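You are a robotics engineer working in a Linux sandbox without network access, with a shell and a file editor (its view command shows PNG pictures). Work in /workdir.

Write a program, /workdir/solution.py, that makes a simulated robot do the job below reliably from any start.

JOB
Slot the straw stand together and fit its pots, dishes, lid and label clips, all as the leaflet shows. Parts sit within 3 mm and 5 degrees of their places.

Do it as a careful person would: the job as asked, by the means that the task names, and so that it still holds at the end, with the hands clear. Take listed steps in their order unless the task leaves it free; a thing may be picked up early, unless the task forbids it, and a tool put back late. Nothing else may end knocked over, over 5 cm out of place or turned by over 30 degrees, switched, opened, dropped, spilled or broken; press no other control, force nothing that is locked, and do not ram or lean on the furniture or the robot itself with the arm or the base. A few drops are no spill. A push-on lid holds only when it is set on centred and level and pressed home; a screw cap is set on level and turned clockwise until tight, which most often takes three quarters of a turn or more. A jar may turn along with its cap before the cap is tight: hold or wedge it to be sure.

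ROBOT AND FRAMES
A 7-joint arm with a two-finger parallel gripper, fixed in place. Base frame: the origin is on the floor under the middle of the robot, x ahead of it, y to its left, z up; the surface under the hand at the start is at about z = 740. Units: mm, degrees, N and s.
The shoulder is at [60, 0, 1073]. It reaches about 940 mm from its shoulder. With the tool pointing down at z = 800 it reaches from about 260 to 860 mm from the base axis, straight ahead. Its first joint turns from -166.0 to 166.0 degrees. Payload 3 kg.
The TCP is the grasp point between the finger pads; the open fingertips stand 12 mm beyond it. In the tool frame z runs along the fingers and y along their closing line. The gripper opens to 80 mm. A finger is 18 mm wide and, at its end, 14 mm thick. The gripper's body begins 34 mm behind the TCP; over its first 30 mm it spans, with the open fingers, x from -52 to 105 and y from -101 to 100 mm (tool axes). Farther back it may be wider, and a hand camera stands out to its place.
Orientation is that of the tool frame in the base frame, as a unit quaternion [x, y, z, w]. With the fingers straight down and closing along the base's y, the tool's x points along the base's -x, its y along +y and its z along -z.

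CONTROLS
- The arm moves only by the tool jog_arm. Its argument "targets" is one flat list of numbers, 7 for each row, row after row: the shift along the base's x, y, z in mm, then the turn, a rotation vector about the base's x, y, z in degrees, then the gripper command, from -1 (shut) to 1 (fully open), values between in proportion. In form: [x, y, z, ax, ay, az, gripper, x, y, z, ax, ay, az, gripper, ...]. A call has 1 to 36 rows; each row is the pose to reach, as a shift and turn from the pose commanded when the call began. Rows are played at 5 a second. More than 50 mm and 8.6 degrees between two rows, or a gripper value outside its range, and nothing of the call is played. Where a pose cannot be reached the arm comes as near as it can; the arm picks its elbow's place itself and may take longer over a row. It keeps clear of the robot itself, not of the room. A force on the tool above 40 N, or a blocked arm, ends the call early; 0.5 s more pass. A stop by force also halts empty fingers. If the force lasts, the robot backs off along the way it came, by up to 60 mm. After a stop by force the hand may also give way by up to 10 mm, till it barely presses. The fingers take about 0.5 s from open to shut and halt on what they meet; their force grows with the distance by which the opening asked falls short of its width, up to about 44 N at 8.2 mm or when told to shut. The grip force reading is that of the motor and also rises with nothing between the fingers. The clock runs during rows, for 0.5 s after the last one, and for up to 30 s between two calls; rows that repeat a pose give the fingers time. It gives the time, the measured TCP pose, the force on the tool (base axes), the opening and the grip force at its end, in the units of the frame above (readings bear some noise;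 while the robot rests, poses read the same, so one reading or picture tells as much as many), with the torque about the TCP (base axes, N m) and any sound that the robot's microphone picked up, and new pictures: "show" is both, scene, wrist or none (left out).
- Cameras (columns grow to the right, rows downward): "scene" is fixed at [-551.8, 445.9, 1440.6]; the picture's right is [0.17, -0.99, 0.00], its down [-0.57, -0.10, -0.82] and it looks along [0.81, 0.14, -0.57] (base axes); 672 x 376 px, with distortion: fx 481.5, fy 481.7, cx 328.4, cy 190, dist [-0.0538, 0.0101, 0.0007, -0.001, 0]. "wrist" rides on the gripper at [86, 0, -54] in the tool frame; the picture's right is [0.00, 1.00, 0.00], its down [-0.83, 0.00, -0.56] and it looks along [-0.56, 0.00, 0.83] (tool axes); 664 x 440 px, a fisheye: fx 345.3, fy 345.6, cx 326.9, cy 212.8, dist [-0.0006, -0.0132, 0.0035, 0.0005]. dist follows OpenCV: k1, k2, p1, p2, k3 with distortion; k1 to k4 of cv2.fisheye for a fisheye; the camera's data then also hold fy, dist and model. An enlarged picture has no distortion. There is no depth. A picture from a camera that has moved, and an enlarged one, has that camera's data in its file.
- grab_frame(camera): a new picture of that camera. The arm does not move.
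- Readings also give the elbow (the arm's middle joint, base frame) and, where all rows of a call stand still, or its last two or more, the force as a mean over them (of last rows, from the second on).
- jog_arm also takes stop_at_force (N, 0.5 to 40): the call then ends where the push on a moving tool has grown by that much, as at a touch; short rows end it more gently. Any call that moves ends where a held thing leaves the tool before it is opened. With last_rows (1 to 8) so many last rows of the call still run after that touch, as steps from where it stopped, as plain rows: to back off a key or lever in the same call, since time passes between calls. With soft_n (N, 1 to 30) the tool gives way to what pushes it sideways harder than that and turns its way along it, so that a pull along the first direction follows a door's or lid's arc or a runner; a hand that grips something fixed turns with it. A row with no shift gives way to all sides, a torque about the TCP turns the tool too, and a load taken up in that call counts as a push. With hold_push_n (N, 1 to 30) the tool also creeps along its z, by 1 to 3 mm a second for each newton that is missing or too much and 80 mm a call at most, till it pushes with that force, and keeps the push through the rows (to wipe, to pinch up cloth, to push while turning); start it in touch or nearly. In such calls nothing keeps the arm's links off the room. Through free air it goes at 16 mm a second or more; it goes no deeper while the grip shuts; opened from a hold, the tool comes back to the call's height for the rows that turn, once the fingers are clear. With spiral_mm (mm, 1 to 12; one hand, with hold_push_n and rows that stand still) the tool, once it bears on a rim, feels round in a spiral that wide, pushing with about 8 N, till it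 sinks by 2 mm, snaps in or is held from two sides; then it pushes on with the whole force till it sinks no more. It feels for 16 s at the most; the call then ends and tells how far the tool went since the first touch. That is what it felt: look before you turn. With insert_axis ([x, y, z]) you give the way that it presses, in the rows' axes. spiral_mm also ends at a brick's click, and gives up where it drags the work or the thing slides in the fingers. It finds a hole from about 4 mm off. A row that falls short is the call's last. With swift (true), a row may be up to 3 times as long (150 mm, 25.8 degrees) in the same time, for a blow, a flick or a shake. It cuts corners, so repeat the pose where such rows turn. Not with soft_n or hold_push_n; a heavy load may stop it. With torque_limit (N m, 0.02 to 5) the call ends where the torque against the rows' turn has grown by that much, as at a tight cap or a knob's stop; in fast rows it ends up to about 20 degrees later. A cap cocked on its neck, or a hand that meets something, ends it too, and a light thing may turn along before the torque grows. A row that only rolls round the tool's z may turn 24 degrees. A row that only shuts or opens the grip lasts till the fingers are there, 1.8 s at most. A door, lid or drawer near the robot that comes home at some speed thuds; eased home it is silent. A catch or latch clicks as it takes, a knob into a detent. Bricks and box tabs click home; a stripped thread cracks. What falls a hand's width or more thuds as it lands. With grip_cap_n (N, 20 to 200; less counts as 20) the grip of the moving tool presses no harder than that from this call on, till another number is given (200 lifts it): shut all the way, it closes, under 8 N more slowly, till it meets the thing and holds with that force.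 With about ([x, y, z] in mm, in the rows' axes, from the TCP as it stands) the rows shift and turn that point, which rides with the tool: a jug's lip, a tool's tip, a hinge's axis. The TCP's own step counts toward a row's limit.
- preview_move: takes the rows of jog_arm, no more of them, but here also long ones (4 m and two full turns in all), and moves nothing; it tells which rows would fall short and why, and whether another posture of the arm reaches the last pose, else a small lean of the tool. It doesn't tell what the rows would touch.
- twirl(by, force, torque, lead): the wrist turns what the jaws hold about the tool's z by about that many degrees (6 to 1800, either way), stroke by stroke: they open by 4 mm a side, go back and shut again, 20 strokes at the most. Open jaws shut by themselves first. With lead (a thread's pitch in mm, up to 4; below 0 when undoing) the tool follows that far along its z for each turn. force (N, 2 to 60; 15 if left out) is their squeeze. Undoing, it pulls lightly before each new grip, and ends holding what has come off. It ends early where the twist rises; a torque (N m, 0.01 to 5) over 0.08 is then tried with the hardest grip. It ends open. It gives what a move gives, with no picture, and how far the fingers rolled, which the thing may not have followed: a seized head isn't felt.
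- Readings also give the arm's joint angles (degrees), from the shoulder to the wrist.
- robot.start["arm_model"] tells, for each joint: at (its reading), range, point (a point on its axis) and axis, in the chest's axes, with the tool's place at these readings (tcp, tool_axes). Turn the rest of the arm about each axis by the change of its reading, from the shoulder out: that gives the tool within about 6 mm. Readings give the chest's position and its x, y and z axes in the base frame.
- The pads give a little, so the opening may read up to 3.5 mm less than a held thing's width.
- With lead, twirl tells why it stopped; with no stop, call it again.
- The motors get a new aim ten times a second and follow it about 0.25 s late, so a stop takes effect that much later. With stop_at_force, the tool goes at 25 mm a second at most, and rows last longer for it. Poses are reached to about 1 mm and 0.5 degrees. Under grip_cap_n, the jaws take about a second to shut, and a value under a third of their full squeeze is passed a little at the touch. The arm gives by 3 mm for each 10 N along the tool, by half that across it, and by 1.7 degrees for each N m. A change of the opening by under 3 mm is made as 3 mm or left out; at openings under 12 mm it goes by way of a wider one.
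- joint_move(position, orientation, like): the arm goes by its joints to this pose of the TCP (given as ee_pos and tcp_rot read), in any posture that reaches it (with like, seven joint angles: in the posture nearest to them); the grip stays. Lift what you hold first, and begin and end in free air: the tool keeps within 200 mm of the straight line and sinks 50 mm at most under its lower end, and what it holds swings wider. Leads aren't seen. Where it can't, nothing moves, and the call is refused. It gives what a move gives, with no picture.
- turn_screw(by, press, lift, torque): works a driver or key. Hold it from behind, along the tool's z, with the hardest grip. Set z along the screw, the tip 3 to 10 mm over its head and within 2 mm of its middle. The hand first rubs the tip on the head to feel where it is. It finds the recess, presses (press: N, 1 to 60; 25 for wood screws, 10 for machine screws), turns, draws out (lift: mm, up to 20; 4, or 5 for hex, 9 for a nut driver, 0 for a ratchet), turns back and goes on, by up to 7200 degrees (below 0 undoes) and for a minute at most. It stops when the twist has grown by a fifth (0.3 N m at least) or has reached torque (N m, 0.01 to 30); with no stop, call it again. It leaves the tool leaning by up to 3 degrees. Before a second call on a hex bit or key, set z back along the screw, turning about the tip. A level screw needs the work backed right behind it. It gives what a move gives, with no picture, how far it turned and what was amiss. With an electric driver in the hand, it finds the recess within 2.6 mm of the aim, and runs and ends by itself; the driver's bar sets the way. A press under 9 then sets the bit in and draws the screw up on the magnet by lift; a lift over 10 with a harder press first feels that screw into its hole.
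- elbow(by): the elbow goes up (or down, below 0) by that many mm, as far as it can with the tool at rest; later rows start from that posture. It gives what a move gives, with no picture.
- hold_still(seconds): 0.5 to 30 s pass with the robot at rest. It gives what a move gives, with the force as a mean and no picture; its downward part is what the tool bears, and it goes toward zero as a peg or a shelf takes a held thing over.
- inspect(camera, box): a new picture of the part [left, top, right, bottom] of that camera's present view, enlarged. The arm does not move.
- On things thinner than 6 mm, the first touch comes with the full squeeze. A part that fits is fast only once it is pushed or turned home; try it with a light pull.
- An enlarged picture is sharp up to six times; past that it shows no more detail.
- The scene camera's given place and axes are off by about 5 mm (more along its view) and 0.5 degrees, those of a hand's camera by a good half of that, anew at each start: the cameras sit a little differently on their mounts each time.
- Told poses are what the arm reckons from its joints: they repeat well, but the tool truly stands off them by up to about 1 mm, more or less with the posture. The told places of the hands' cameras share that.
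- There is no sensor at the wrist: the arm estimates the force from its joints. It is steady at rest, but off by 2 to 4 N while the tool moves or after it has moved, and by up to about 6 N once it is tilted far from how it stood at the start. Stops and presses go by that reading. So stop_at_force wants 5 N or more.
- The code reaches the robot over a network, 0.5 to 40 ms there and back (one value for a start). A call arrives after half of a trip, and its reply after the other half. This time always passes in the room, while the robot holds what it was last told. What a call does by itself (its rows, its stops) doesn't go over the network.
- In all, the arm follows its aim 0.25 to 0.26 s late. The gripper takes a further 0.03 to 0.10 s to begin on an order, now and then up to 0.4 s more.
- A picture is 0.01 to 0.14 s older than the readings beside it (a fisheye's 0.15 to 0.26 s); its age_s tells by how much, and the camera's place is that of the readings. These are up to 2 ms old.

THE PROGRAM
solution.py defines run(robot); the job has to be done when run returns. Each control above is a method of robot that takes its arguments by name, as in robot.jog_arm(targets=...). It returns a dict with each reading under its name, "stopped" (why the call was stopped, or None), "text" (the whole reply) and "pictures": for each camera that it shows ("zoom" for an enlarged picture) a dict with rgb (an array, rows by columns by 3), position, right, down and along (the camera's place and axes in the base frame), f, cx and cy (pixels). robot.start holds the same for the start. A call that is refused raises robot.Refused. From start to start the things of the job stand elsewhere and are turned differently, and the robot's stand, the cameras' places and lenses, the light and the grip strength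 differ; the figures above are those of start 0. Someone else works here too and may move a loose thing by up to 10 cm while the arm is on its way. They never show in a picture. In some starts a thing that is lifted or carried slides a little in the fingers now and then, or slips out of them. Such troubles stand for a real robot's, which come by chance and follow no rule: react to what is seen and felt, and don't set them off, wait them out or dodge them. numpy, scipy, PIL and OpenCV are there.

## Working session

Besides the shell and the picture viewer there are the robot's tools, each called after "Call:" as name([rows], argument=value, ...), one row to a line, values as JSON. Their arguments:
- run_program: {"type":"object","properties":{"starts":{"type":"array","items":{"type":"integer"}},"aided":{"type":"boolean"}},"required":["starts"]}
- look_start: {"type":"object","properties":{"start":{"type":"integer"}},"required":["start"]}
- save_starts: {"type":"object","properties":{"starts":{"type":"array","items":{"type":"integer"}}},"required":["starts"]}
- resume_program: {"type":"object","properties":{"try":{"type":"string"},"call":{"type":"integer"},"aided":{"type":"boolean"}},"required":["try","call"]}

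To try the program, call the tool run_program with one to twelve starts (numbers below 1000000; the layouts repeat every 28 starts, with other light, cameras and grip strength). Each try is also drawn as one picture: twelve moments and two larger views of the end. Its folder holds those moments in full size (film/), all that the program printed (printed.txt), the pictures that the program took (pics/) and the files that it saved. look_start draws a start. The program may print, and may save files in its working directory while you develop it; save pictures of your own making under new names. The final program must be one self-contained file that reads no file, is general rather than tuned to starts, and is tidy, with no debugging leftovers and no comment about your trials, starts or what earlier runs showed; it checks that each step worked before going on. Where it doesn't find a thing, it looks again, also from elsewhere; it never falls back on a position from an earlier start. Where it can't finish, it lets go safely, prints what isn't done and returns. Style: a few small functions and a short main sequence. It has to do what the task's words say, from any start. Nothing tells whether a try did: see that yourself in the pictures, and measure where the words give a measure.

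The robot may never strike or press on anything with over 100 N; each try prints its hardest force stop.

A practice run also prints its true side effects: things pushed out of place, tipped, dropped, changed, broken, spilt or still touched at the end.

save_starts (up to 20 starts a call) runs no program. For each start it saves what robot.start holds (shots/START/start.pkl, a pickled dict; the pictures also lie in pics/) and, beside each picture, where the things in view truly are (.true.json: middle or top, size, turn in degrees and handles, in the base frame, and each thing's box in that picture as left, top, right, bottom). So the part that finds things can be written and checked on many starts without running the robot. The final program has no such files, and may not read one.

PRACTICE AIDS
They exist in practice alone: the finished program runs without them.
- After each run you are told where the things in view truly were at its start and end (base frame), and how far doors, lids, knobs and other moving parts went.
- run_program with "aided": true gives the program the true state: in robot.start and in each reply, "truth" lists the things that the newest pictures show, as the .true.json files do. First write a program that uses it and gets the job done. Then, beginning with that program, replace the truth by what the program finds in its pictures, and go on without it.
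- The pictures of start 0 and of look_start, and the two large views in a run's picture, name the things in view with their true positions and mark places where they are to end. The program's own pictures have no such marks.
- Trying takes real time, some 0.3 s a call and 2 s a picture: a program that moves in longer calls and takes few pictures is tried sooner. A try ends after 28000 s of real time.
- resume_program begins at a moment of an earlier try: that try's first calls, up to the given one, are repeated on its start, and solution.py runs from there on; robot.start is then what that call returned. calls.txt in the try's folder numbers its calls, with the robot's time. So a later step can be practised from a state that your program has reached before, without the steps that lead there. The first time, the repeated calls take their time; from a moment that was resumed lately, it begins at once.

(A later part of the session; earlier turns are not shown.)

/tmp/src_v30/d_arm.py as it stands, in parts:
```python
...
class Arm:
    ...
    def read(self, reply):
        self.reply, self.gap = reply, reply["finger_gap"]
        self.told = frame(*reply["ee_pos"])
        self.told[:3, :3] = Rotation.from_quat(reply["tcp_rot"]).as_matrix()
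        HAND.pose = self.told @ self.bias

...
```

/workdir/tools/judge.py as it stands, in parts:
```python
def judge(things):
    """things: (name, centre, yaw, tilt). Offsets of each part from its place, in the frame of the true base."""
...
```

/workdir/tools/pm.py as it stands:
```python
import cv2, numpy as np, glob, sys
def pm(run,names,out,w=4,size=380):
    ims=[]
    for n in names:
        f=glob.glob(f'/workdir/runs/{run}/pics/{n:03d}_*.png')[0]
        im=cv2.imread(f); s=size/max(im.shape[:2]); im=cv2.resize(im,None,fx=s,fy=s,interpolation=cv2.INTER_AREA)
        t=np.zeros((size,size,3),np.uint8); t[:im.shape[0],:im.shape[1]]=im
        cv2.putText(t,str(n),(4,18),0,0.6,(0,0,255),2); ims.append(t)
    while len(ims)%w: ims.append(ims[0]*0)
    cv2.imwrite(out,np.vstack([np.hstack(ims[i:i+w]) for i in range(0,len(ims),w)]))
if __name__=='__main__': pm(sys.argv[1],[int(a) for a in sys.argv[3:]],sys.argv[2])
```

```bash
cd /workdir && cat > /tmp/ends39.txt <<'EOF'
5013: stand base middle [546.0, 433.0, 749.0], turned -43.0 degrees; cross panel middle [546.0, 433.0, 798.0], turned -43.0 degrees; low slotted board middle [509.0, 394.0, 776.0], turned -43.0 degrees; cross panel middle [484.0, 491.0, 798.0], turned -43.0 degrees; medium slotted board middle [540.0, 427.0, 791.0], turned -43.0 degrees; cross panel middle [607.0, 376.0, 798.0], turned -43.0 degrees; tall slotted board middle [583.0, 473.0, 818.0], turned -43.0 degrees; green straw pot middle [531.0, 480.0, 808.0], turned 137.0 degrees; sugar dish middle [494.0, 440.0, 781.0], turned -44.0 degrees; green label clip middle [553.0, 501.0, 883.0], turned 136.0 degrees; yellow straw pot middle [593.0, 421.0, 808.0], turned -43.0 degrees; sugar dish middle [554.0, 382.0, 781.0], turned 137.0 degrees;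 yellow label clip middle [614.0, 443.0, 883.0], turned -43.0 degrees; dish lid middle [494.0, 440.0, 811.0], turned 137.0 degrees
5044: stand base middle [530.0, 454.0, 749.0], turned -92.0 degrees; cross panel middle [531.0, 454.0, 798.0], turned -92.0 degrees; low slotted board middle [477.0, 456.0, 776.0], turned -92.0 degrees; cross panel middle [533.0, 538.0, 798.0], turned -92.0 degrees; medium slotted board middle [523.0, 454.0, 791.0], turned -92.0 degrees; cross panel middle [528.0, 370.0, 798.0], turned -92.0 degrees; tall slotted board middle [585.0, 452.0, 818.0], turned 89.0 degrees; green straw pot middle [554.0, 495.0, 808.0], turned -91.0 degrees; sugar dish middle [497.0, 413.0, 781.0], turned 88.0 degrees; green label clip middle [586.0, 495.0, 883.0], turned -91.0 degrees; yellow straw pot middle [551.0, 411.0, 808.0], turned 88.0 degrees; sugar dish middle [500.0, 497.0, 781.0], turned -92.0 degrees; yellow label clip middle [584.0, 411.0, 883.0], turned -92.0 degrees; dish lid middle [501.0, 497.0, 811.0], turned -92.0 degrees
5075: stand base middle [595.0, 342.0, 749.0], turned 138.0 degrees; cross panel middle [595.0, 342.0, 798.0], turned -42.0 degrees; low slotted board middle [559.0, 302.0, 776.0], turned -42.0 degrees; cross panel middle [532.0, 398.0, 798.0], turned -42.0 degrees; medium slotted board middle [590.0, 336.0, 791.0], turned -42.0 degrees; cross panel middle [657.0, 286.0, 798.0], turned -42.0 degrees; tall slotted board middle [631.0, 382.0, 818.0], turned -42.0 degrees; green straw pot middle [578.0, 387.0, 808.0], turned -42.0 degrees; sugar dish middle [543.0, 347.0, 781.0], turned 139.0 degrees; green label clip middle [600.0, 410.0, 883.0], turned 138.0 degrees; yellow straw pot middle [641.0, 332.0, 808.0], turned 138.0 degrees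; sugar dish middle [606.0, 291.0, 781.0], turned -41.0 degrees; yellow label clip middle [662.0, 354.0, 883.0], turned 138.0 degrees; dish lid middle [542.0, 347.0, 811.0], turned 139.0 degrees
5106: stand base middle [628.0, 351.0, 749.0], turned -46.0 degrees; cross panel middle [628.0, 352.0, 798.0], turned 134.0 degrees; low slotted board middle [667.0, 389.0, 776.0], turned 134.0 degrees; cross panel middle [687.0, 291.0, 798.0], turned 134.0 degrees; medium slotted board middle [634.0, 357.0, 791.0], turned 134.0 degrees; cross panel middle [570.0, 412.0, 798.0], turned 134.0 degrees; tall slotted board middle [590.0, 314.0, 818.0], turned 134.0 degrees; green straw pot middle [642.0, 305.0, 808.0], turned 134.0 degrees; sugar dish middle [681.0, 342.0, 781.0], turned -46.0 degrees; green label clip middle [619.0, 284.0, 883.0], turned 134.0 degrees; yellow straw pot middle [583.0, 366.0, 808.0], turned 134.0 degrees; sugar dish middle [622.0, 404.0, 781.0], turned 133.0 degrees; yellow label clip middle [561.0, 345.0, 883.0], turned -46.0 degrees; dish lid middle [681.0, 343.0, 811.0], turned -46.0 degrees
5137: stand base middle [633.0, 318.0, 749.0], turned -151.0 degrees; cross panel middle [633.0, 318.0, 798.0], turned 29.0 degrees; low slotted board middle [659.0, 271.0, 776.0], turned 29.0 degrees; cross panel middle [560.0, 277.0, 798.0], turned 29.0 degrees; medium slotted board middle [637.0, 311.0, 791.0], turned 29.0 degrees; cross panel middle [706.0, 359.0, 798.0], turned 29.0 degrees; tall slotted board middle [606.0, 365.0, 818.0], turned 29.0 degrees; green straw pot middle [585.0, 317.0, 808.0], turned 29.0 degrees; sugar dish middle [611.0, 271.0, 781.0], turned -151.0 degrees; green label clip middle [570.0, 345.0, 883.0], turned -151.0 degrees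; yellow straw pot middle [658.0, 358.0, 808.0], turned 29.0 degrees; sugar dish middle [685.0, 311.0, 781.0], turned 30.0 degrees; yellow label clip middle [643.0, 386.0, 883.0], turned -151.0 degrees; dish lid middle [611.0, 271.0, 811.0], turned 29.0 degrees
5168: stand base middle [481.0, 455.0, 749.0], turned 35.0 degrees; cross panel middle [481.0, 455.0, 798.0], turned 35.0 degrees; low slotted board middle [512.0, 411.0, 776.0], turned 35.0 degrees; cross panel middle [412.0, 406.0, 798.0], turned 35.0 degrees; medium slotted board middle [485.0, 448.0, 791.0], turned 35.0 degrees; cross panel middle [549.0, 504.0, 798.0], turned 35.0 degrees; tall slotted board middle [450.0, 499.0, 818.0], turned 35.0 degrees; green straw pot middle [433.0, 449.0, 808.0], turned -145.0 degrees; sugar dish middle [533.0, 453.0, 781.0], turned -145.0 degrees; green label clip middle [416.0, 476.0, 883.0], turned -145.0 degrees; yellow straw pot middle [502.0, 497.0, 808.0], turned 35.0 degrees; sugar dish middle [464.0, 405.0, 781.0], turned -145.0 degrees; yellow label clip middle [484.0, 524.0, 883.0], turned -145.0 degrees; dish lid middle [464.0, 406.0, 811.0], turned 36.0 degrees
5199: stand base middle [492.0, 428.0, 749.0], turned -63.0 degrees; cross panel middle [492.0, 428.0, 798.0], turned -63.0 degrees; low slotted board middle [444.0, 403.0, 776.0], turned -63.0 degrees; cross panel middle [454.0, 503.0, 798.0], turned -63.0 degrees; medium slotted board middle [485.0, 424.0, 791.0], turned -63.0 degrees; cross panel middle [530.0, 353.0, 798.0], turned -63.0 degrees; tall slotted board middle [541.0, 452.0, 818.0], turned -63.0 degrees; green straw pot middle [493.0, 476.0, 808.0], turned 117.0 degrees; sugar dish middle [484.0, 376.0, 781.0], turned -63.0 degrees;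 green label clip middle [522.0, 489.0, 883.0], turned -63.0 degrees; yellow straw pot middle [532.0, 401.0, 808.0], turned 117.0 degrees; sugar dish middle [446.0, 450.0, 781.0], turned -63.0 degrees; yellow label clip middle [559.0, 415.0, 883.0], turned 117.0 degrees; dish lid middle [446.0, 450.0, 811.0], turned -63.0 degrees
5230: stand base middle [499.0, 322.0, 749.0], turned -50.0 degrees; cross panel middle [499.0, 322.0, 798.0], turned 130.0 degrees; low slotted board middle [541.0, 357.0, 776.0], turned -50.0 degrees; cross panel middle [553.0, 258.0, 798.0], turned 130.0 degrees; medium slotted board middle [505.0, 327.0, 791.0], turned 130.0 degrees; cross panel middle [445.0, 386.0, 798.0], turned 130.0 degrees; tall slotted board middle [458.0, 287.0, 818.0], turned 130.0 degrees; green straw pot middle [509.0, 275.0, 808.0], turned -50.0 degrees; sugar dish middle [496.0, 374.0, 781.0], turned -50.0 degrees; green label clip middle [486.0, 254.0, 883.0], turned 130.0 degrees; yellow straw pot middle [455.0, 339.0, 808.0], turned 130.0 degrees; sugar dish middle [550.0, 309.0, 781.0], turned -50.0 degrees; yellow label clip middle [432.0, 319.0, 883.0], turned -50.0 degrees; dish lid middle [550.0, 310.0, 811.0], turned -50.0 degrees
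5261: stand base middle [432.0, 458.0, 749.0], turned -51.0 degrees; cross panel middle [433.0, 458.0, 798.0], turned -51.0 degrees; low slotted board middle [390.0, 425.0, 776.0], turned 129.0 degrees; cross panel middle [380.0, 524.0, 798.0], turned -51.0 degrees; medium slotted board middle [426.0, 453.0, 791.0], turned -51.0 degrees; cross panel middle [485.0, 393.0, 798.0], turned -51.0 degrees; tall slotted board middle [475.0, 492.0, 818.0], turned -51.0 degrees; green straw pot middle [424.0, 505.0, 808.0], turned 129.0 degrees; sugar dish middle [435.0, 405.0, 781.0], turned -51.0 degrees; green label clip middle [448.0, 526.0, 883.0], turned -51.0 degrees; yellow straw pot middle [477.0, 440.0, 808.0], turned 129.0 degrees; sugar dish middle [382.0, 472.0, 781.0], turned -51.0 degrees; yellow label clip middle [501.0, 459.0, 883.0], turned -51.0 degrees; dish lid middle [383.0, 472.0, 811.0], turned 129.0 degrees
5291: stand base middle [485.0, 569.0, 749.0], turned -145.0 degrees; cross panel middle [485.0, 569.0, 798.0], turned -145.0 degrees; low slotted board middle [454.0, 613.0, 776.0], turned 35.0 degrees; cross panel middle [554.0, 617.0, 798.0], turned -145.0 degrees; medium slotted board middle [481.0, 575.0, 791.0], turned -145.0 degrees; cross panel middle [416.0, 521.0, 798.0], turned -145.0 degrees; tall slotted board middle [516.0, 525.0, 818.0], turned -145.0 degrees; green straw pot middle [533.0, 574.0, 808.0], turned 34.0 degrees; sugar dish middle [501.0, 618.0, 781.0], turned 35.0 degrees; green label clip middle [551.0, 549.0, 883.0], turned -145.0 degrees; yellow straw pot middle [464.0, 526.0, 808.0], turned 35.0 degrees; sugar dish middle [433.0, 571.0, 781.0], turned 35.0 degrees; yellow label clip middle [481.0, 501.0, 883.0], turned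 -145.0 degrees; dish lid middle [500.0, 619.0, 811.0], turned 35.0 degrees
EOF
cat > tools/jends.py <<'EOF'
import re, sys, numpy as np
exec(open('/workdir/tools/judge.py').read())
for line in open(sys.argv[1]):
    start, rest = line.split(':',1)
    things=[(m[0].strip(), eval(m[1]), float(m[2]), 0) for m in re.findall(r'([a-z ]+) middle (\[[^\]]*\]), turned (-?[\d.]+)', rest)]
    print(start, judge(things))
EOF
python3 tools/jends.py /tmp/ends39.txt; ls runs/039_start5013/film; python3 -c "
from PIL import Image
import glob
for f in sorted(glob.glob('/workdir/runs/039_start5013/film/*'))[-3:]+['/workdir/runs/039_start5013/film.png']: print(f, Image.open(f).size)"
```

```text
5013 listed 13/13 worst 1.6 mm (sugar dish [-1.4, -0.8, 0.0]) turn 1 tilt 0
5044 listed 13/13 worst 1.7 mm (yellow label clip [-0.9, 1.5, 0.0]) turn 1 tilt 0
5075 listed 13/13 worst 1.2 mm (yellow straw pot [-1.1, 0.3, 0.0]) turn 1 tilt 0
5106 listed 13/13 worst 1.7 mm (yellow label clip [0.2, -1.6, 0.0]) turn 1 tilt 0
5137 listed 13/13 worst 0.9 mm (tall slotted board [-0.8, 0.2, 0.0]) turn 1 tilt 0
5168 listed 13/13 worst 1.2 mm (cross panel [-0.2, 1.1, 0.0]) turn 1 tilt 0
5199 listed 13/13 worst 1.6 mm (dish lid [1.5, 0.0, 0.5]) turn 0 tilt 0
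5230 listed 13/13 worst 1.8 mm (green label clip [-1.7, -0.3, 0.0]) turn 0 tilt 0
5261 listed 13/13 worst 1.8 mm (dish lid [0.3, 1.7, 0.5]) turn 0 tilt 0
5291 listed 13/13 worst 1.8 mm (dish lid [1.0, -1.4, 0.5]) turn 1 tilt 0
00_0s.png
01_27s.png
02_81s.png
03_141s.png
04_179s.png
05_229s.png
06_271s.png
07_337s.png
08_419s.png
09_521s.png
10_649s.png
11_769s.png
/workdir/runs/039_start5013/film/09_521s.png (640, 400)
/workdir/runs/039_start5013/film/10_649s.png (640, 400)
/workdir/runs/039_start5013/film/11_769s.png (640, 400)
/workdir/runs/039_start5013/film.png (1280, 1000)
```

View /workdir/runs/039_start5013/film.png

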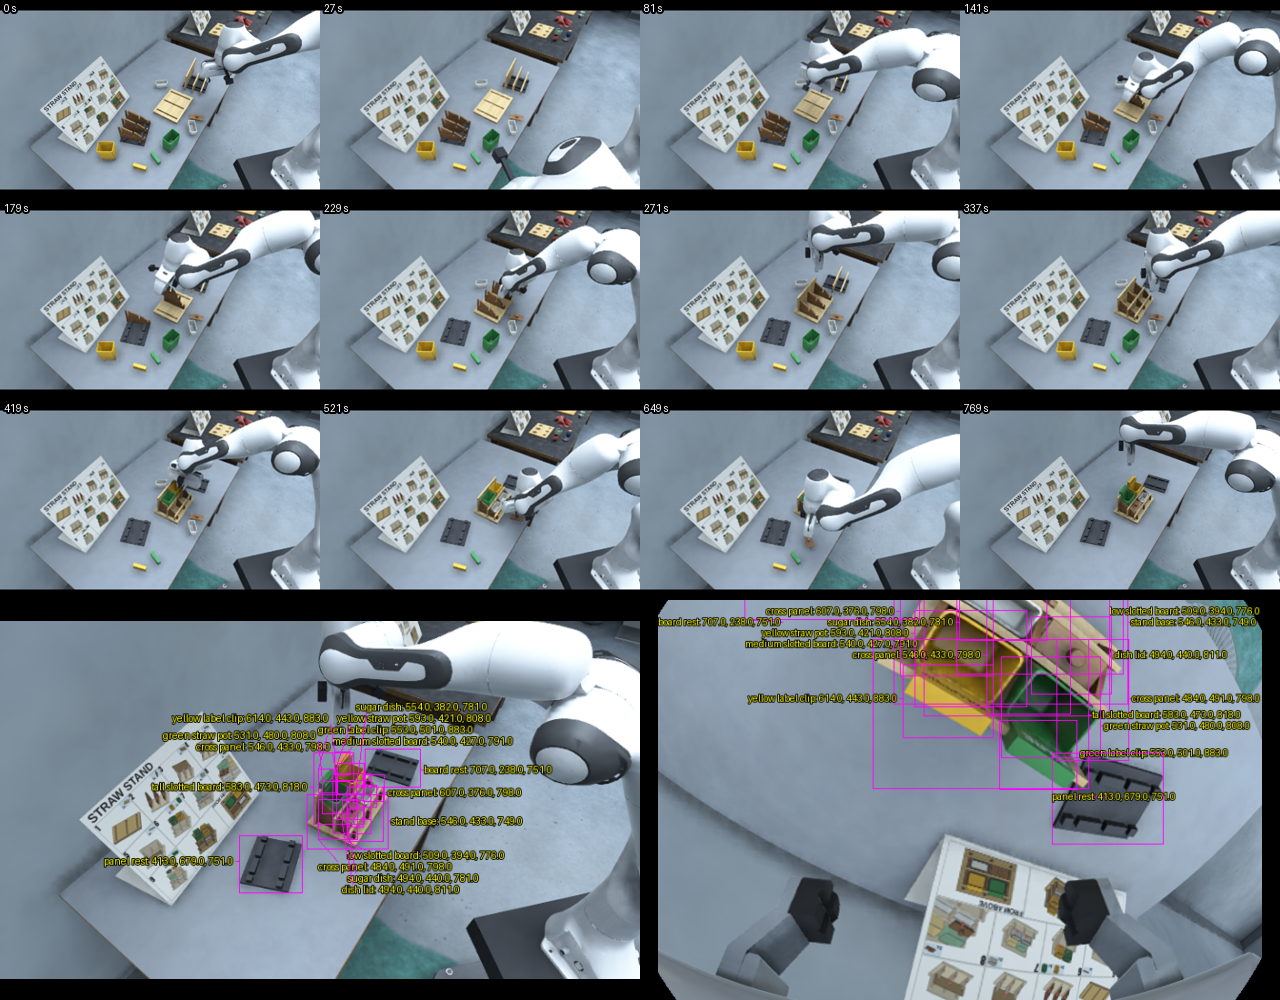

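```bash
cd /workdir && python3 - <<'EOF'
import cv2, glob, numpy as np
ims=[]
for d in sorted(glob.glob('runs/039_*')):
    f=sorted(glob.glob(d+'/film/*'))[-1]
    im=cv2.imread(f)[40:300,170:470]; im=cv2.resize(im,None,fx=1.1,fy=1.1)
    cv2.putText(im,d[-4:],(4,18),0,0.6,(0,0,255),2); ims.append(im)
cv2.imwrite('/tmp/ends39.png',np.vstack([np.hstack(ims[:5]),np.hstack(ims[5:])]))
EOF
grep -n -i "force\|stopp" runs/039_start5013/calls.txt | cut -c1-220 | head -20; sed -n 1,3p runs/039_start5013/calls.txt | cut -c1-200
```

```text
1 6.1 s jog_arm
2 7.1 s hold_still
3 7.1 s grab_frame
```

```bash
cd /workdir && sed -n '/^# ------.*the arm/,$p' solution.py | head -5; grep -n "^# -----" solution.py; sed -n 1260,1672p solution.py
```

```text
# ---------------------------------------------------------------- the arm

SHOULDER = np.array([60.0, 0.0, 1073.0])
DOWN = frame(pitch=180)
SKID = 1.0  # how far the arm gives outward as it bears down on something
39:# ---------------------------------------------------------------- poses and shapes
223:# ---------------------------------------------------------------- pictures and model fitting
470:# ---------------------------------------------------------------- searching for things
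628:# ---------------------------------------------------------------- the arm
791:# ---------------------------------------------------------------- the parts and how to hold them
996:# ---------------------------------------------------------------- keeping track of the things
1275:# ---------------------------------------------------------------- planning the moves
1424:# ---------------------------------------------------------------- the work
        turns = [to_polar(self.base.pose @ frame(yaw=yaw) @ DOWN)[3] for yaw in (55, 125)]
        part.attach(self.base)
        seat, views = min(part.seats, key=lambda seat: norm(difference(seat, part.pose))), []
        for turn in sorted(np.clip(turns, -100, 190), key=lambda turn: abs(turn - 45)):
            part.pose = seat
            self.look_at(middle_of(part), part.shape.radius, turn)
            views.append(self.arm.look(corners_of(part, self.base)))
            self.find_stand(views, part)
            share = refit([part], part, np.eye(4), SEATED, views, self.things)
            if share > SEEN and self.is_home(part):
                part.pose = seat
                return
        raise Mishap("it is not home")


# ---------------------------------------------------------------- planning the moves

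def plan_fitting(bench, part, start):
    """The best way to take the part from start into its seat in one grip."""
    plan = plan_move(part, part.grips, start, bench.base.pose @ part.seats, bench.others(part), part.drops)
    return plan._replace(seat=inv(bench.base.pose) @ plan.goal) if plan.grip else plan


def roominess(bench, part, pose, shifts):
    """How much room the part at this pose has after each of the shifts, less a cost for an awkward reach."""
    taken = KDTree(np.vstack([apply(place, shape.edges[::2, 0])[:, :2] for shape, place in bench.others(part)]))
    points = np.unique(np.round(apply(pose, part.shape.edges[:, 0])[:, :2] / 8), axis=0) * 8
    room = taken.query(points + shifts[:, None], distance_upper_bound=70)[0].min(1)
    middles = apply(pose, part.shape.middle[None])[:, :2] + shifts
    brink = np.maximum(part.shape.radius / 2 + 40 - bench.inland(middles), 0)
    return np.minimum(room, 70) - abs(norm(middles - SHOULDER[:2], axis=1) - 580) / 6 - 10 * brink


def free_poses(bench, part, stances):
    """Roomy poses on the table for the part in these stances, turned any way; the best come first."""
    spots, found = spots_round(SHOULDER, 780, 20), []
    spots = spots[bench.inland(spots) > 50]
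    for pose in (frame(z=TABLE_Z, yaw=yaw) @ standing for standing in stances for yaw in range(0, 360, 30)):
        merit = roominess(bench, part, pose, spots)
        for _ in range(3):
            spot = spots[merit.argmax()]
            found.append((merit.max(), frame(*spot) @ pose))
            merit -= 200 * (norm(spots - spot, axis=1) < 80)
    found.sort(key=lambda entry: -entry[0])
    return [pose for _, pose in found if clearance(part.shape, raised(pose, 9), bench.others(part)) > 8]


def plan_upright(bench, part, choice):
    """The best way to stand the part upright where it is easy to take on."""
    goals, best = free_poses(bench, part, part.stances[0]), NO_PLAN
    with bench.foreseen(part):
        onward = [min(plan_fitting(bench, part, goal).cost, 100) + k / 10 for k, goal in enumerate(goals)]
    for most in (min(onward, default=0) + slack for slack in (0.5, 2, 5, 20, 200)):
        if most < best.cost:
            handy = [goal for goal, cost in zip(goals, onward) if cost <= most]
            plan = plan_move(part, choice, part.world(), handy, bench.others(part))
            best = min(best, plan._replace(cost=plan.cost + most), key=lambda plan: plan.cost)
    return best


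def plan_turning(bench, part, choice, rank):
    """A way to set a fallen part down in a stance of this rank, from which a new grip turns it further up."""
    others = bench.others(part)
    goals, better = (free_poses(bench, part, part.stances[k]) for k in (rank, rank - 1))
    while (plan := plan_move(part, choice, part.world(), goals, others)).grip:
        if plan_move(part, part.grips + part.rescues, plan.goal, better, others).grip:
            break
        goals = [goal for goal in goals if goal is not plan.goal]
    return plan


def usable(bench, part, choice, *without):
    """Those of the grips that get at the part where it is, or that would without some things."""
    start, others = part.world(), bench.others(part, *without)
    return [grip for grip in choice if hand_cost(part, grip, start, others) < np.inf]


def plan_stopover(bench, part):
    """The best way to set the part down so that it is easier to take on."""
    choice = []
    for some in part.grips, part.rescues:
        choice += usable(bench, part, some)
        if choice and (plan := plan_upright(bench, part, choice)).grip:
            return plan
    for rank in range(1, len(part.stances)):
        if (plan := plan_turning(bench, part, choice, rank)).grip:
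            return plan
    raise Stuck("the hand can't get at it")


def in_the_way(bench, part):
    """The loose part, if there is one, whose removal lets the most grips get at this part."""
    near = [other for other in bench.parts if other is not part and other.parent is not bench.base
            and norm(middle_of(other) - middle_of(part)) < 250 and usable(bench, other, other.grips)]
    return max([None] + near, key=lambda other: len(usable(bench, part, part.grips + part.rescues, other)))


def laid_down(part):
    """The pose in which the part would lie if nothing propped it up."""
    pose = part.world()
    lying = max(sum(part.stances[1:], []), key=lambda other: other[2, :3] @ pose[2, :3])
    return frame(*middle_of(part)[:2], TABLE_Z, heading(rotate(pose, lying[0, :3]))) @ lying


def drag_ways(bench, part):
    """Ways to slide the part, as shifts from the end back to the start, that bump least and best free it."""
    pose, others = laid_down(part), bench.others(part)
    shifts = np.array([shift for shift in spots_round(np.zeros(2), 260, 20) if norm(shift) > 30])
    ways = [[frame(*shift * share) for share in np.linspace(1, 0, int(norm(shift) / 15) + 1)] for shift in shifts]
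    bumps = np.array([sum(clearance(part.shape, raised(step @ pose, 4), others) < 0 for step in way[:-1]) for way in ways])
    costs = 12 * bumps + norm(shifts, axis=1) / 10 - roominess(bench, part, pose, shifts)
    leaning = [grip for grip in part.rescues if 0.5 < -(pose @ grip.pose)[2, 2] < 0.9]
    trials = sorted(leaning, key=lambda grip: grip.cost)[:300:1 + min(len(leaning), 300) // 100]
    for k in np.argsort(costs)[:150]:
        costs[k] -= 100 * any(hand_cost(part, grip, ways[k][0] @ pose, others) < np.inf for grip in trials)
    return [ways[k] for k in np.argsort(costs) if costs[k] < 150]


def plan_drag(bench, part):
    """Where to lay the fingertips on a part, and the shift by which to slide it."""
    others = bench.others(part)
    length = part.world()[:3, 0] * part.shape.radius / 3
    for way, lean, lead, turn in product(drag_ways(bench, part), (0, 25, 45), (1, 0, 2, -1), range(-60, 151, 15)):
        spot = frame(*middle_of(part) + lead * np.sign(length @ way[0][:3, 3]) * length + (0, 0, 4))
        tips = from_polar(*to_polar(spot)[:3], turn, *rotate(frame(yaw=-turn), np.array([0, -lean, 0]))[:2])
        tools = way @ raised(tips, lean / 7) @ frame(z=-12)
        if all(within_reach(tool) and clearance(hand_shape(0, True), tool, others) > 2 for tool in tools[::-1]):
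            return tools[-1], way[0]
    raise Mishap("it can't be slid free")


def plan_next(bench, part):
    plan = plan_fitting(bench, part, part.world())
    return plan if plan.grip else plan_stopover(bench, part)


def fitting_cost(bench, part, base_pose):
    """How hard it will be to fit the part with the base at this pose."""
    with bench.foreseen(part, base_pose):
        plan, seated = plan_fitting(bench, part, part.world()), base_pose @ part.seat
        return plan.cost if plan.grip else 18 if plan_fitting(bench, part, seated).grip else 60


def shut_in(bench, part):
    """Whether the stand will bar the way to the part by the time that it is its turn."""
    with bench.foreseen(part):
        return not plan_move(part, part.grips, part.world(), [part.world()], bench.others(part)).grip


def arrange(bench):
    """Chooses which side of the base is the front; tells where to draw the base, if the arm is too short."""
    here = bench.base.pose
    options = [(0, np.eye(4))] + [(20 + abs(yaw) / 5, inv(here) @ nearer(here, 43) @ frame(yaw=yaw)) for yaw in (0, 15, -15)]
    best = np.inf, None, None
    for (extra, shift), flip in product(options, (frame(), frame(yaw=180))):
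        others = bench.others(bench.base)
        if extra < best[0] - 33 and (not extra or clearance(bench.base.shape, raised(here @ shift, 5), others) > 4):
            cost = extra + sum(fitting_cost(bench, part, here @ shift @ flip) for part in bench.parts)
            if cost < best[0]:
                best = cost, here @ flip, here @ shift @ flip if extra else None
    _, bench.base.pose, site = best
    return site


# ---------------------------------------------------------------- the work

def reach_for(bench, part, grip):
    """Brings the open fingers round the part."""
    arm = bench.arm
    arm.opening, bench.grip = opening_for(grip), grip
    bench.travel(backed_off(grip, part.world(), 35))
    bench.measure(part)
    over, tool, deepest = (backed_off(grip, part.world(), distance) for distance in (30, 0, -grip.push))
    arm.feel(straight(HAND.pose, over, 8) + straight(over, tool, 8), 10)
    if norm(difference(HAND.pose, tool)[:3]) > 2:
        arm.feel(straight(HAND.pose, tool, 4), 10)
    if norm(difference(HAND.pose, tool)[:3]) > 3:
        raise Mishap("the hand met something")
    if grip.push:
        arm.line(deepest, 3)


def pick(bench, part, grip):
    """Grips the part and lifts it off."""
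    try:
        reach_for(bench, part, grip)
        bench.arm.grip(grip.width - grip.squeeze)
        if not bench.holds():
            raise Mishap("the fingers missed it")
    except Mishap:
        part.distrust(grip)
        bench.arm.grip(opening_for(grip))
        bench.arm.follow(straight(HAND.pose, drawn_in(backed_off(grip, part.world(), 35)), 10), stop_at_force=15)
        raise
    part.source = part.world()
    part.pose, bench.grip = part.pose @ frame(roll=grip.tip), holding(grip)
    part.attach(HAND)
    bench.arm.lift(25)


def release(bench, part):
    """Lets the part go and takes the hand off it."""
    part.attach(None)
    bench.arm.grip(opening_for(bench.grip))
    way = backed_off(bench.grip, part.pose, 35) @ inv(part.pose @ bench.grip.pose)
    bench.arm.line(drawn_in(way @ HAND.pose), 10)


def lower(bench, part, goal, leeway):
    """Sets the held part down by feel, from leeway mm above its goal."""
    tool = goal @ inv(part.pose)
    start = raised(tool, leeway)
    bench.arm.feel(straight(HAND.pose, start, 5) + straight(start, raised(tool, -8), 4), 8)
    release(bench, part)
    part.pose = goal


def set_down(bench, part, goal):
    """Stands the held part on the table."""
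    bench.travel(raised(goal @ inv(part.pose), 25))
    bench.sight(part)
    if norm(difference(raised(goal, 25), part.world())[3:]) > 1.5:
        bench.arm.line(raised(goal @ inv(part.pose), 25))
        bench.sight(part)
    lower(bench, part, goal, 15)


def put_aside(bench, part):
    """Sets the held part down on the best free place that the present grip allows, however it sits in the hand."""
    goals = [(3 * rank + k / 10 + norm(difference(goal, part.world())) / 300, goal)
             for rank, stances in enumerate(part.stances) for k, goal in enumerate(free_poses(bench, part, stances))]
    others = bench.others(part)
    _, goal = min(goals or [(0, part.source)], key=lambda entry: entry[0] + hand_cost(part, bench.grip, entry[1], others))
    bench.travel(raised(goal @ inv(part.pose), 90))
    lower(bench, part, goal, 90)


def drag(bench, part):
    """Slides a part over the table with the tips of the shut fingers."""
    arm, (tool, shift) = bench.arm, plan_drag(bench, part)
    arm.opening = 0
    bench.travel(raised(tool, part.shape.radius / 2))
    arm.feel(straight(HAND.pose, raised(tool, -10), 5), 6)
    part.pose, part.parent = shift @ part.world(), None
    arm.move(straight(HAND.pose, shift @ HAND.pose, 7), hold_push_n=8)


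def ways_in(part, drop):
    """Ways into a seat, as poses relative to it. A panel goes corner first and up to the groove's end."""
    if part.name == "panel":
        steps = ((-2.5, 16, 4.3), (-2.5, 1.5, 4.3), (1.7, 1.5, 4.3), (2.1, 1.5, 2), (2.1, 1.5, 0), (2.1, -6, 0))
        return [[frame(end * (67 + along), 0, height, pitch=end * tip) @ frame(-67 * end) for along, height, tip in steps]
                for end in (1, -1)]
    if part.name == "lid":
        return [[frame(0, -2, 34), frame(0, -2, 16), frame(z=11), frame(z=-6)]]
    return [[frame(z=part.entry + 6), frame(z=drop + 5), frame(z=drop or -6)]]


def insert(bench, part, seat, drop):
    """Lines the held part up over its seat and lowers it in; presses it home where it clicks in or binds."""
    def tool_at(offset):
        return bench.base.pose @ part.seat @ offset @ inv(part.seat) @ seat @ inv(part.pose)

    def height():
        return HAND.pose[2, 3] - tool_at(frame(z=drop))[2, 3]

    arm = bench.arm
    way = min(ways_in(part, drop), key=lambda way: norm(wrist_of(tool_at(way[0]))))
    bench.travel(raised(tool_at(way[0]), max(bench.floor(tool_at(way[0])) - tool_at(way[0])[2, 3], 0)))
    bench.find_stand([bench.sight(part, bench.base)])
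    for attempt in (1, 2, 3):
        for _ in range(3):
            arm.line(tool_at(way[0]))
            bench.find_stand([bench.sight(part, bench.base)])
            if norm(difference(HAND.pose, tool_at(way[0]))) < 1.5:
                break
        stops = [HAND.pose] + [tool_at(offset) for offset in way[:-1]] + [nearer(tool_at(way[-1]), SKID)]
        arm.feel([pose for start, end in zip(stops, stops[1:]) for pose in straight(start, end, 2.5 if end is stops[-1] else 4)], 10)
        entered = height() + drop < part.entry - 2
        if entered and (part.press or height() > 2.5):
            poses = [HAND.pose] if part.press else wiggle(raised(HAND.pose, -3), 1 + attempt / 4)
            poses += straight(poses[-1], nearer(tool_at(frame(z=drop or -15)), 2 * SKID), 3)
            arm.feel(poses, min(attempt * part.press, 38) or 20)
        if height() < 2.5 or entered and "board" in part.name:  # a wedged board would pull the panels up with it
            return
        arm.lift(tool_at(way[0])[2, 3] - HAND.pose[2, 3])
    raise Mishap("it does not go in")


def push_home(bench, part):
    """Presses a board down its slots with both open fingertips on its top edge; tells whether it went home."""
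    arm, others, top = bench.arm, bench.others(part), part.shape.corners[:, 2].max()
    seat, arm.opening = bench.base.pose @ part.seat, 80
    tools = [seat @ frame(0, 0, top, yaw, lean) @ DOWN @ frame(z=-12) for lean in (0, 10, -10, 20, -20) for yaw in (90, -90)]
    for tool in tools:
        start = raised(tool, bench.offset(part)[2] + 20)
        if within_reach(tool) and within_reach(start) and clearance(hand_shape(80, True), tool, others) > 2:
            bench.travel(start)
            arm.feel(straight(HAND.pose, nearer(raised(tool, -12), SKID), 3), 30)
            part.pose, part.parent = raised(seat, max(HAND.pose[2, 3] - tool[2, 3], 0)), None
            arm.lift(25)
            break
    return bench.is_home(part)


def fetch(bench, part, planner):
    """Has a fresh look at the part and its neighbours, picks it up as planned, and returns the plan."""
    for _ in range(4):
        plan, before = planner(bench, part), part.world()
        bench.look_at(middle_of(part), part.shape.radius, to_polar(before @ plan.grip.pose)[3])
        bench.refresh(bench.arm.look())
        if norm(difference(before, part.world())) < 10:
            pick(bench, part, plan.grip)
            return plan
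    raise Mishap("it does not stay put")


def bring_in(bench, part):
    set_down(bench, part, fetch(bench, part, plan_stopover).goal)


def draw_in_stand(bench):
    """Slides the stand nearer by the panel that the hand still holds."""
    bench.arm.lift(2)
    start = HAND.pose
    bench.arm.feel(straight(start, bench.site @ inv(bench.base.pose) @ start, 4), 25)
    moved = HAND.pose @ inv(start) @ bench.base.pose
    bench.base.pose, bench.site = frame(*moved[:2, 3], TABLE_Z, heading(moved[:, 0])), None


def install(bench, part):
    """Takes one part to its seat, by way of handier places if need be, and checks how it sits."""
    for _ in range(6):
        if bench.is_home(part) or bench.binds(part) and push_home(bench, part):
            return bench.check(part)
        plan = fetch(bench, part, plan_next)
        if plan.seat is None:
            set_down(bench, part, plan.goal)
            continue
        insert(bench, part, plan.seat, plan.drop)
        if bench.site is not None:
            draw_in_stand(bench)
        release(bench, part)
        part.pose = bench.base.pose @ plan.seat
    raise Mishap("no grip takes it to its seat")


def make_room(bench, part):
    """Takes away what bars the way to the part, or else slides the part free."""
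    if neighbour := in_the_way(bench, part):
        persevere(bring_in, bench, neighbour)
    else:
        drag(bench, part)


def recover(bench, part, trouble, wide):
    """Frees the hand after a mishap, and finds again what may have moved."""
    if part.parent is HAND and not bench.holds():
        part.attach(None)
    if isinstance(trouble, Stuck):
        make_room(bench, part)
    bench.arm.lift(max(bench.floor(HAND.pose) - HAND.pose[2, 3], 0))
    if isinstance(trouble, Lost) and trouble.thing not in bench.parts:
        bench.hunt(trouble.thing, wide)
    if part.parent is HAND:
        put_aside(bench, part)
    bench.hunt(part, wide)


def persevere(step, bench, part):
    """Does a step with a part, and after a mishap recovers and tries again."""
    trouble, misses = None, 0
    for _ in range(12):
        try:
            if trouble:
                misses += 1
                recover(bench, part, trouble, misses % 2 == 0)
                misses = 0
            return step(bench, part)
        except (Mishap, bench.arm.robot.Refused) as mishap:
            print(f"{part.name}: {mishap}")
            trouble = mishap
        if misses == 6:
            break
    raise Mishap(f"the {part.name} could not be placed")


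def withdraw(bench):
    """Sets down what the hand still holds, and takes the hand up and away."""
    with suppress(Mishap):
        bench.arm.lift(max(1000 - HAND.pose[2, 3], 0))
    for part in bench.held():
        with suppress(Mishap):
            put_aside(bench, part)
    with suppress(Mishap):
        bench.arm.lift(1050 - HAND.pose[2, 3])


def run(robot):
    bench, done = Bench(robot), []
    try:
        bench.survey()
        bench.site = arrange(bench)
        for part in bench.parts[6:]:
            if shut_in(bench, part):
                persevere(bring_in, bench, part)
        for part in bench.parts:
            persevere(install, bench, part)
            done.append(part)
        print("The stand is built.")
    except Exception as trouble:
        print(f"Stopped: {trouble}. Not fitted:", ", ".join(part.name for part in bench.parts if part not in done))
    withdraw(bench)
```

View /tmp/ends39.png

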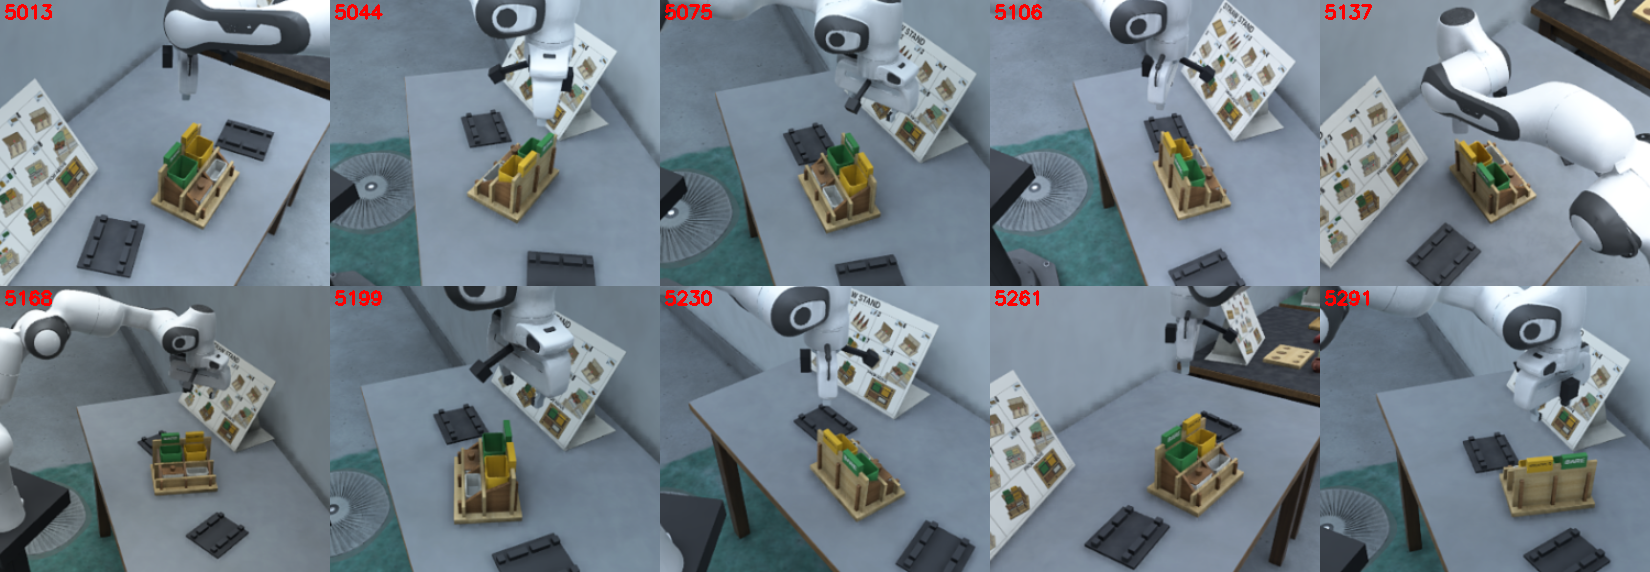

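```bash
cd /workdir && awk '$2>500 && $2<660' runs/039_start5013/calls.txt | tr '\n' ';' | cut -c1-2500; echo; ls runs/039_start5013/pics | grep png | wc -l; grep -c "grab_frame\|inspect" runs/039_start5013/calls.txt; awk '/grab_frame|inspect/{n++; if($2>505 && $2<690) printf "%d@%s ", n, $2}' runs/039_start5013/calls.txt; ls runs/039_start5013/pics | grep png | sed -n '1,5p'; sed -n 628,790p solution.py
```

```text
263 500.8 s jog_arm;264 502.1 s jog_arm;265 503.4 s jog_arm;266 504.9 s jog_arm;267 508.1 s jog_arm;268 509.1 s hold_still;269 509.1 s inspect;270 516.7 s jog_arm;271 517.7 s hold_still;272 517.7 s grab_frame;273 519.7 s jog_arm;274 520.8 s hold_still;275 520.8 s inspect;276 523.2 s jog_arm;277 524.5 s jog_arm;278 525.8 s jog_arm;279 529.7 s jog_arm;280 530.7 s hold_still;281 530.7 s inspect;282 533.2 s jog_arm;283 534.7 s jog_arm;284 536.2 s jog_arm;285 538.8 s jog_arm;286 539.8 s hold_still;287 539.8 s grab_frame;288 541.6 s jog_arm;289 542.6 s hold_still;290 542.6 s inspect;291 545.1 s jog_arm;292 546.4 s jog_arm;293 547.7 s jog_arm;294 551.6 s jog_arm;295 552.6 s hold_still;296 552.6 s inspect;297 554.3 s jog_arm;298 555.3 s hold_still;299 555.3 s inspect;300 558.5 s jog_arm;301 560.4 s jog_arm;302 561.7 s jog_arm;303 562.6 s jog_arm;304 563.6 s hold_still;305 563.6 s inspect;306 565.3 s jog_arm;307 566.3 s hold_still;308 566.3 s inspect;309 571.3 s jog_arm;310 573.9 s jog_arm;311 575.4 s jog_arm;312 576.3 s jog_arm;313 577.3 s hold_still;314 577.3 s inspect;315 579.1 s jog_arm;316 580.1 s hold_still;317 580.1 s inspect;318 584.0 s jog_arm;319 586.4 s jog_arm;320 587.7 s jog_arm;321 590.0 s jog_arm;322 595.2 s jog_arm;323 600.1 s jog_arm;324 601.7 s jog_arm;325 603.0 s jog_arm;326 604.5 s jog_arm;327 609.4 s jog_arm;328 610.7 s jog_arm;329 611.7 s hold_still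;330 611.8 s grab_frame;331 614.9 s jog_arm;332 615.9 s hold_still;333 615.9 s grab_frame;334 619.0 s jog_arm;335 620.0 s hold_still;336 620.0 s grab_frame;337 623.3 s jog_arm;338 624.4 s hold_still;339 624.4 s grab_frame;340 640.8 s jog_arm;341 641.8 s hold_still;342 641.8 s inspect;343 645.1 s jog_arm;344 646.1 s hold_still;345 646.1 s inspect;346 649.5 s jog_arm;347 650.5 s hold_still;348 650.5 s inspect;349 653.8 s jog_arm;350 654.8 s hold_still;351 654.8 s inspect;

101
99
65@509.1 66@517.7 67@520.8 68@530.7 69@539.8 70@542.6 71@552.6 72@555.3 73@563.6 74@566.3 75@577.3 76@580.1 77@611.8 78@615.9 79@620.0 80@624.4 81@641.8 82@646.1 83@650.5 84@654.8 85@661.3 86@665.2 87@674.2 88@677.1 000_scene.png
000_wrist.png
004_wrist.png
007_wrist.png
011_wrist.png
# ---------------------------------------------------------------- the arm

SHOULDER = np.array([60.0, 0.0, 1073.0])
DOWN = frame(pitch=180)
SKID = 1.0  # how far the arm gives outward as it bears down on something


def raised(pose, height):
    return frame(z=height) @ pose


def outward_of(pose):
    return unit((pose[:3, 3] - SHOULDER) * (1, 1, 0))


def nearer(pose, distance):
    return frame(*-distance * outward_of(pose)) @ pose


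def to_polar(pose):
    """Radius, bearing and height of the tool, its turn from the bearing, and two angles of lean."""
    offset = pose[:3, 3] - SHOULDER
    _, _, sine, cosine = Rotation.from_matrix((pose @ DOWN)[:3, :3]).as_quat()
    yaw = np.degrees(2 * np.arctan2(sine, cosine))
    lean = difference(DOWN, frame(yaw=-yaw) @ pose)[3:5]
    return np.r_[norm(offset[:2]), heading(offset), pose[2, 3], (yaw - heading(offset) + 135) % 360 - 135, lean]


def from_polar(radius, bearing, height, turn, lean_x=0.0, lean_y=0.0):
    place = frame(*SHOULDER[:2], height, bearing) @ frame(radius, yaw=turn)
    return place @ nudge([0, 0, 0, lean_x, lean_y, 0]) @ DOWN


def wrist_of(pose):
    """Where the wrist is, seen from the shoulder; the arm stretches to 719 mm."""
    tool, outward = pose[:3, 2], outward_of(pose)
    return pose[:3, 3] - SHOULDER - 207 * tool - 88 * unit(outward - (outward @ tool) * tool)


def within_reach(pose):
    """Whether the arm gets the tool there with its elbow up and its wrist clear of its limits."""
    wrist, tool, outward = wrist_of(pose), pose[:3, 2], outward_of(pose)
    stretch = norm(wrist)
    forearm = np.arcsin(wrist[2] / stretch) - np.arccos(min((stretch ** 2 + 47500) / (786 * stretch), 1)) - 0.21
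    bend = np.degrees(forearm - np.arctan2(tool[2], tool @ outward))
    return 250 < stretch < 717 and bend > -15 and -100 < to_polar(pose)[3] < 190


def drawn_in(pose):
    """The pose, brought as much nearer as the arm's length asks."""
    return nearer(pose, max(norm(wrist_of(pose)) - 717, 0))


def leg(start, end):
    """Poses on a way round the arm's base from one polar place to another, with a halt at the end."""
    change = end - start
    length = norm([change[0], change[2], np.radians(change[1]) * max(start[0], end[0])])
    turn = abs(change[1] + change[3]) + norm(change[4:])
    count = int(max(length / 40, turn / 7.5)) + 1
    return [drawn_in(from_polar(*(start + change * min(k / count, 1)))) for k in range(1, count + 2)]


def straight(start, goal, step):
    """Poses on the straight way from start to goal, with a halt at the end."""
    change, pivot = difference(start, goal), frame(*start[:3, 3])
    count = int(max(norm(change[:3]) / step, norm(change[3:]) / 5)) + 1
    return [pivot @ nudge(change * min(k / count, 1)) @ inv(pivot) @ start for k in range(1, count + 2)]


def wiggle(pose, radius):
    """Poses on a small level circle round a pose."""
    return [pose] + [frame(radius * np.cos(angle), radius * np.sin(angle)) @ pose for angle in np.arange(0, 8, 0.8)] + [pose]


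class Arm:
    """Moves the hand and takes pictures; HAND.pose follows it."""

    def __init__(self, robot):
        self.robot, self.opening, self.moved = robot, 80.0, False
        self.bias = np.eye(4)
        self.read(robot.start)
        self.wide = self.view(robot.start["pictures"]["wrist"])

    def read(self, reply):
        self.reply, self.gap = reply, reply["finger_gap"]
        self.told = frame(*reply["ee_pos"])
        self.told[:3, :3] = Rotation.from_quat(reply["tcp_rot"]).as_matrix()
        HAND.pose = self.told @ self.bias

    def view(self, picture):
        view = View(picture, self.gap)
        self.bias, HAND.pose = inv(self.told) @ view.hand, view.hand
        return view

    def look(self, points=None):
        """The wrist camera's whole picture, or an enlarged one of these points."""
        if self.moved:
            self.moved = False
            self.read(self.robot.hold_still(seconds=0.5))
        if points is None:
            return self.view(self.robot.grab_frame(camera="wrist")["pictures"]["wrist"])
        size = np.array(self.wide.rgb.shape[1::-1]) * (1, 0.85)
        pixels = np.clip(self.wide.project(apply(inv(CAMERA.world()), points)), 0, size)
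        half = np.clip(np.ptp(pixels, axis=0).max() / 2 + 25, 60, size[1] / 2)
        middle = np.clip((pixels.min(0) + pixels.max(0)) / 2, half, size - half)
        corners = [int(value) for value in (*(middle - half), *(middle + half))]
        return self.view(self.robot.inspect(camera="wrist", box=corners)["pictures"]["zoom"])

    def follow(self, poses, **options):
        """Moves through the poses; tells why the move was stopped, if it was."""
        self.moved = True
        for first in range(0, len(poses), 22):
            rows = [[*difference(HAND.pose, pose), self.opening / 40 - 1] for pose in poses[first:first + 22]]
            try:
                self.read(self.robot.jog_arm(targets=np.ravel(rows).tolist(), **options))
            except self.robot.Refused:
                return "the arm fell short"
            if self.reply["stopped"]:
                return self.reply["stopped"]
        return None

    def move(self, poses, **options):
        """Moves through the poses, where nothing should be in the way."""
        stopped = self.follow(poses, **options)
        if stopped:
            raise Mishap(stopped)

    def feel(self, poses, force):
        """Moves through the poses until something pushes back with this force."""
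        stopped = self.follow(poses, stop_at_force=force)
        if stopped and "force" not in stopped:
            raise Mishap(stopped)

    def line(self, goal, step=25.0, **options):
        self.move(straight(HAND.pose, goal, step), **options)

    def lift(self, height):
        self.line(drawn_in(raised(HAND.pose, height)), 10)

    def travel(self, goal, floor):
        """Goes up till the tool is at floor or higher, across, and down to the goal."""
        stops = [to_polar(HAND.pose), to_polar(goal)]
        stops[1:1] = [np.r_[stop[:2], max(stop[2], floor), stop[3:]] for stop in stops]
        if abs(stops[0][1] - stops[-1][1]) > 12 or abs(stops[0][3] - stops[-1][3]) > 25:
            stops[2:2] = [np.r_[np.clip(stop[0], 480, 640), stop[1:4], np.clip(stop[4:], -20, 20)] for stop in stops[1:3]]
        self.move([pose for start, end in zip(stops, stops[1:]) if norm(end - start) > 0.5 for pose in leg(start, end)])

    def unwind(self):
        """Brings the elbow back over the arm, high above the table, if it has wandered to a side."""
        if abs(self.reply["joint angles"][2]) > 70:
            _, bearing, _, turn = to_polar(HAND.pose)[:4]
            self.travel(from_polar(520, bearing, 1080, turn), 1080)
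            with suppress(self.robot.Refused):
                self.read(self.robot.joint_move(position=self.reply["ee_pos"], orientation=self.reply["tcp_rot"],
                                                like=[bearing, 0, 0, 120, 0, 60, -turn]))

    def grip(self, opening):
        """Drives the fingers to this opening, on the spot."""
        self.opening = float(np.clip(opening, 0, 80))
        if self.follow([HAND.pose] * 3):
            self.follow([HAND.pose] * 3)
```

```bash
cd /workdir && ls runs/039_start5013/pics | grep png | sed -n '66,92p' | tr '\n' ' '; python3 tools/pm.py 039_start5013 /tmp/m.png 276 282 291 297 300 306 309 315 318 331 334 343
```

```text
296_zoom.png 303_zoom.png 306_wrist.png 310_zoom.png 316_zoom.png 322_wrist.png 325_zoom.png 332_zoom.png 335_zoom.png 341_zoom.png 344_zoom.png 350_zoom.png 353_zoom.png 367_wrist.png 371_wrist.png 374_wrist.png 377_wrist.png 380_zoom.png 383_zoom.png 387_zoom.png 390_zoom.png 393_wrist.png 396_zoom.png 402_zoom.png 405_zoom.png 413_zoom.png 416_wrist.png Traceback (most recent call last):
  File "/workdir/tools/pm.py", line 11, in <module>
    if __name__=='__main__': pm(sys.argv[1],[int(a) for a in sys.argv[3:]],sys.argv[2])
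                             ~~^^^^^^^^^^^^^^^^^^^^^^^^^^^^^^^^^^^^^^^^^^^^^^^^^^^^^^^^
  File "/workdir/tools/pm.py", line 5, in pm
    f=glob.glob(f'/workdir/runs/{run}/pics/{n:03d}_*.png')[0]
      ~~~~~~~~~~~~~~~~~~~~~~~~~~~~~~~~~~~~~~~~~~~~~~~~~~~~^^^
IndexError: list index out of range
```

```bash
cd /workdir && python3 tools/pm.py 039_start5013 /tmp/m.png 310 316 325 332 335 341 344 350 353 367 380 383
```

```text
(no output)
```

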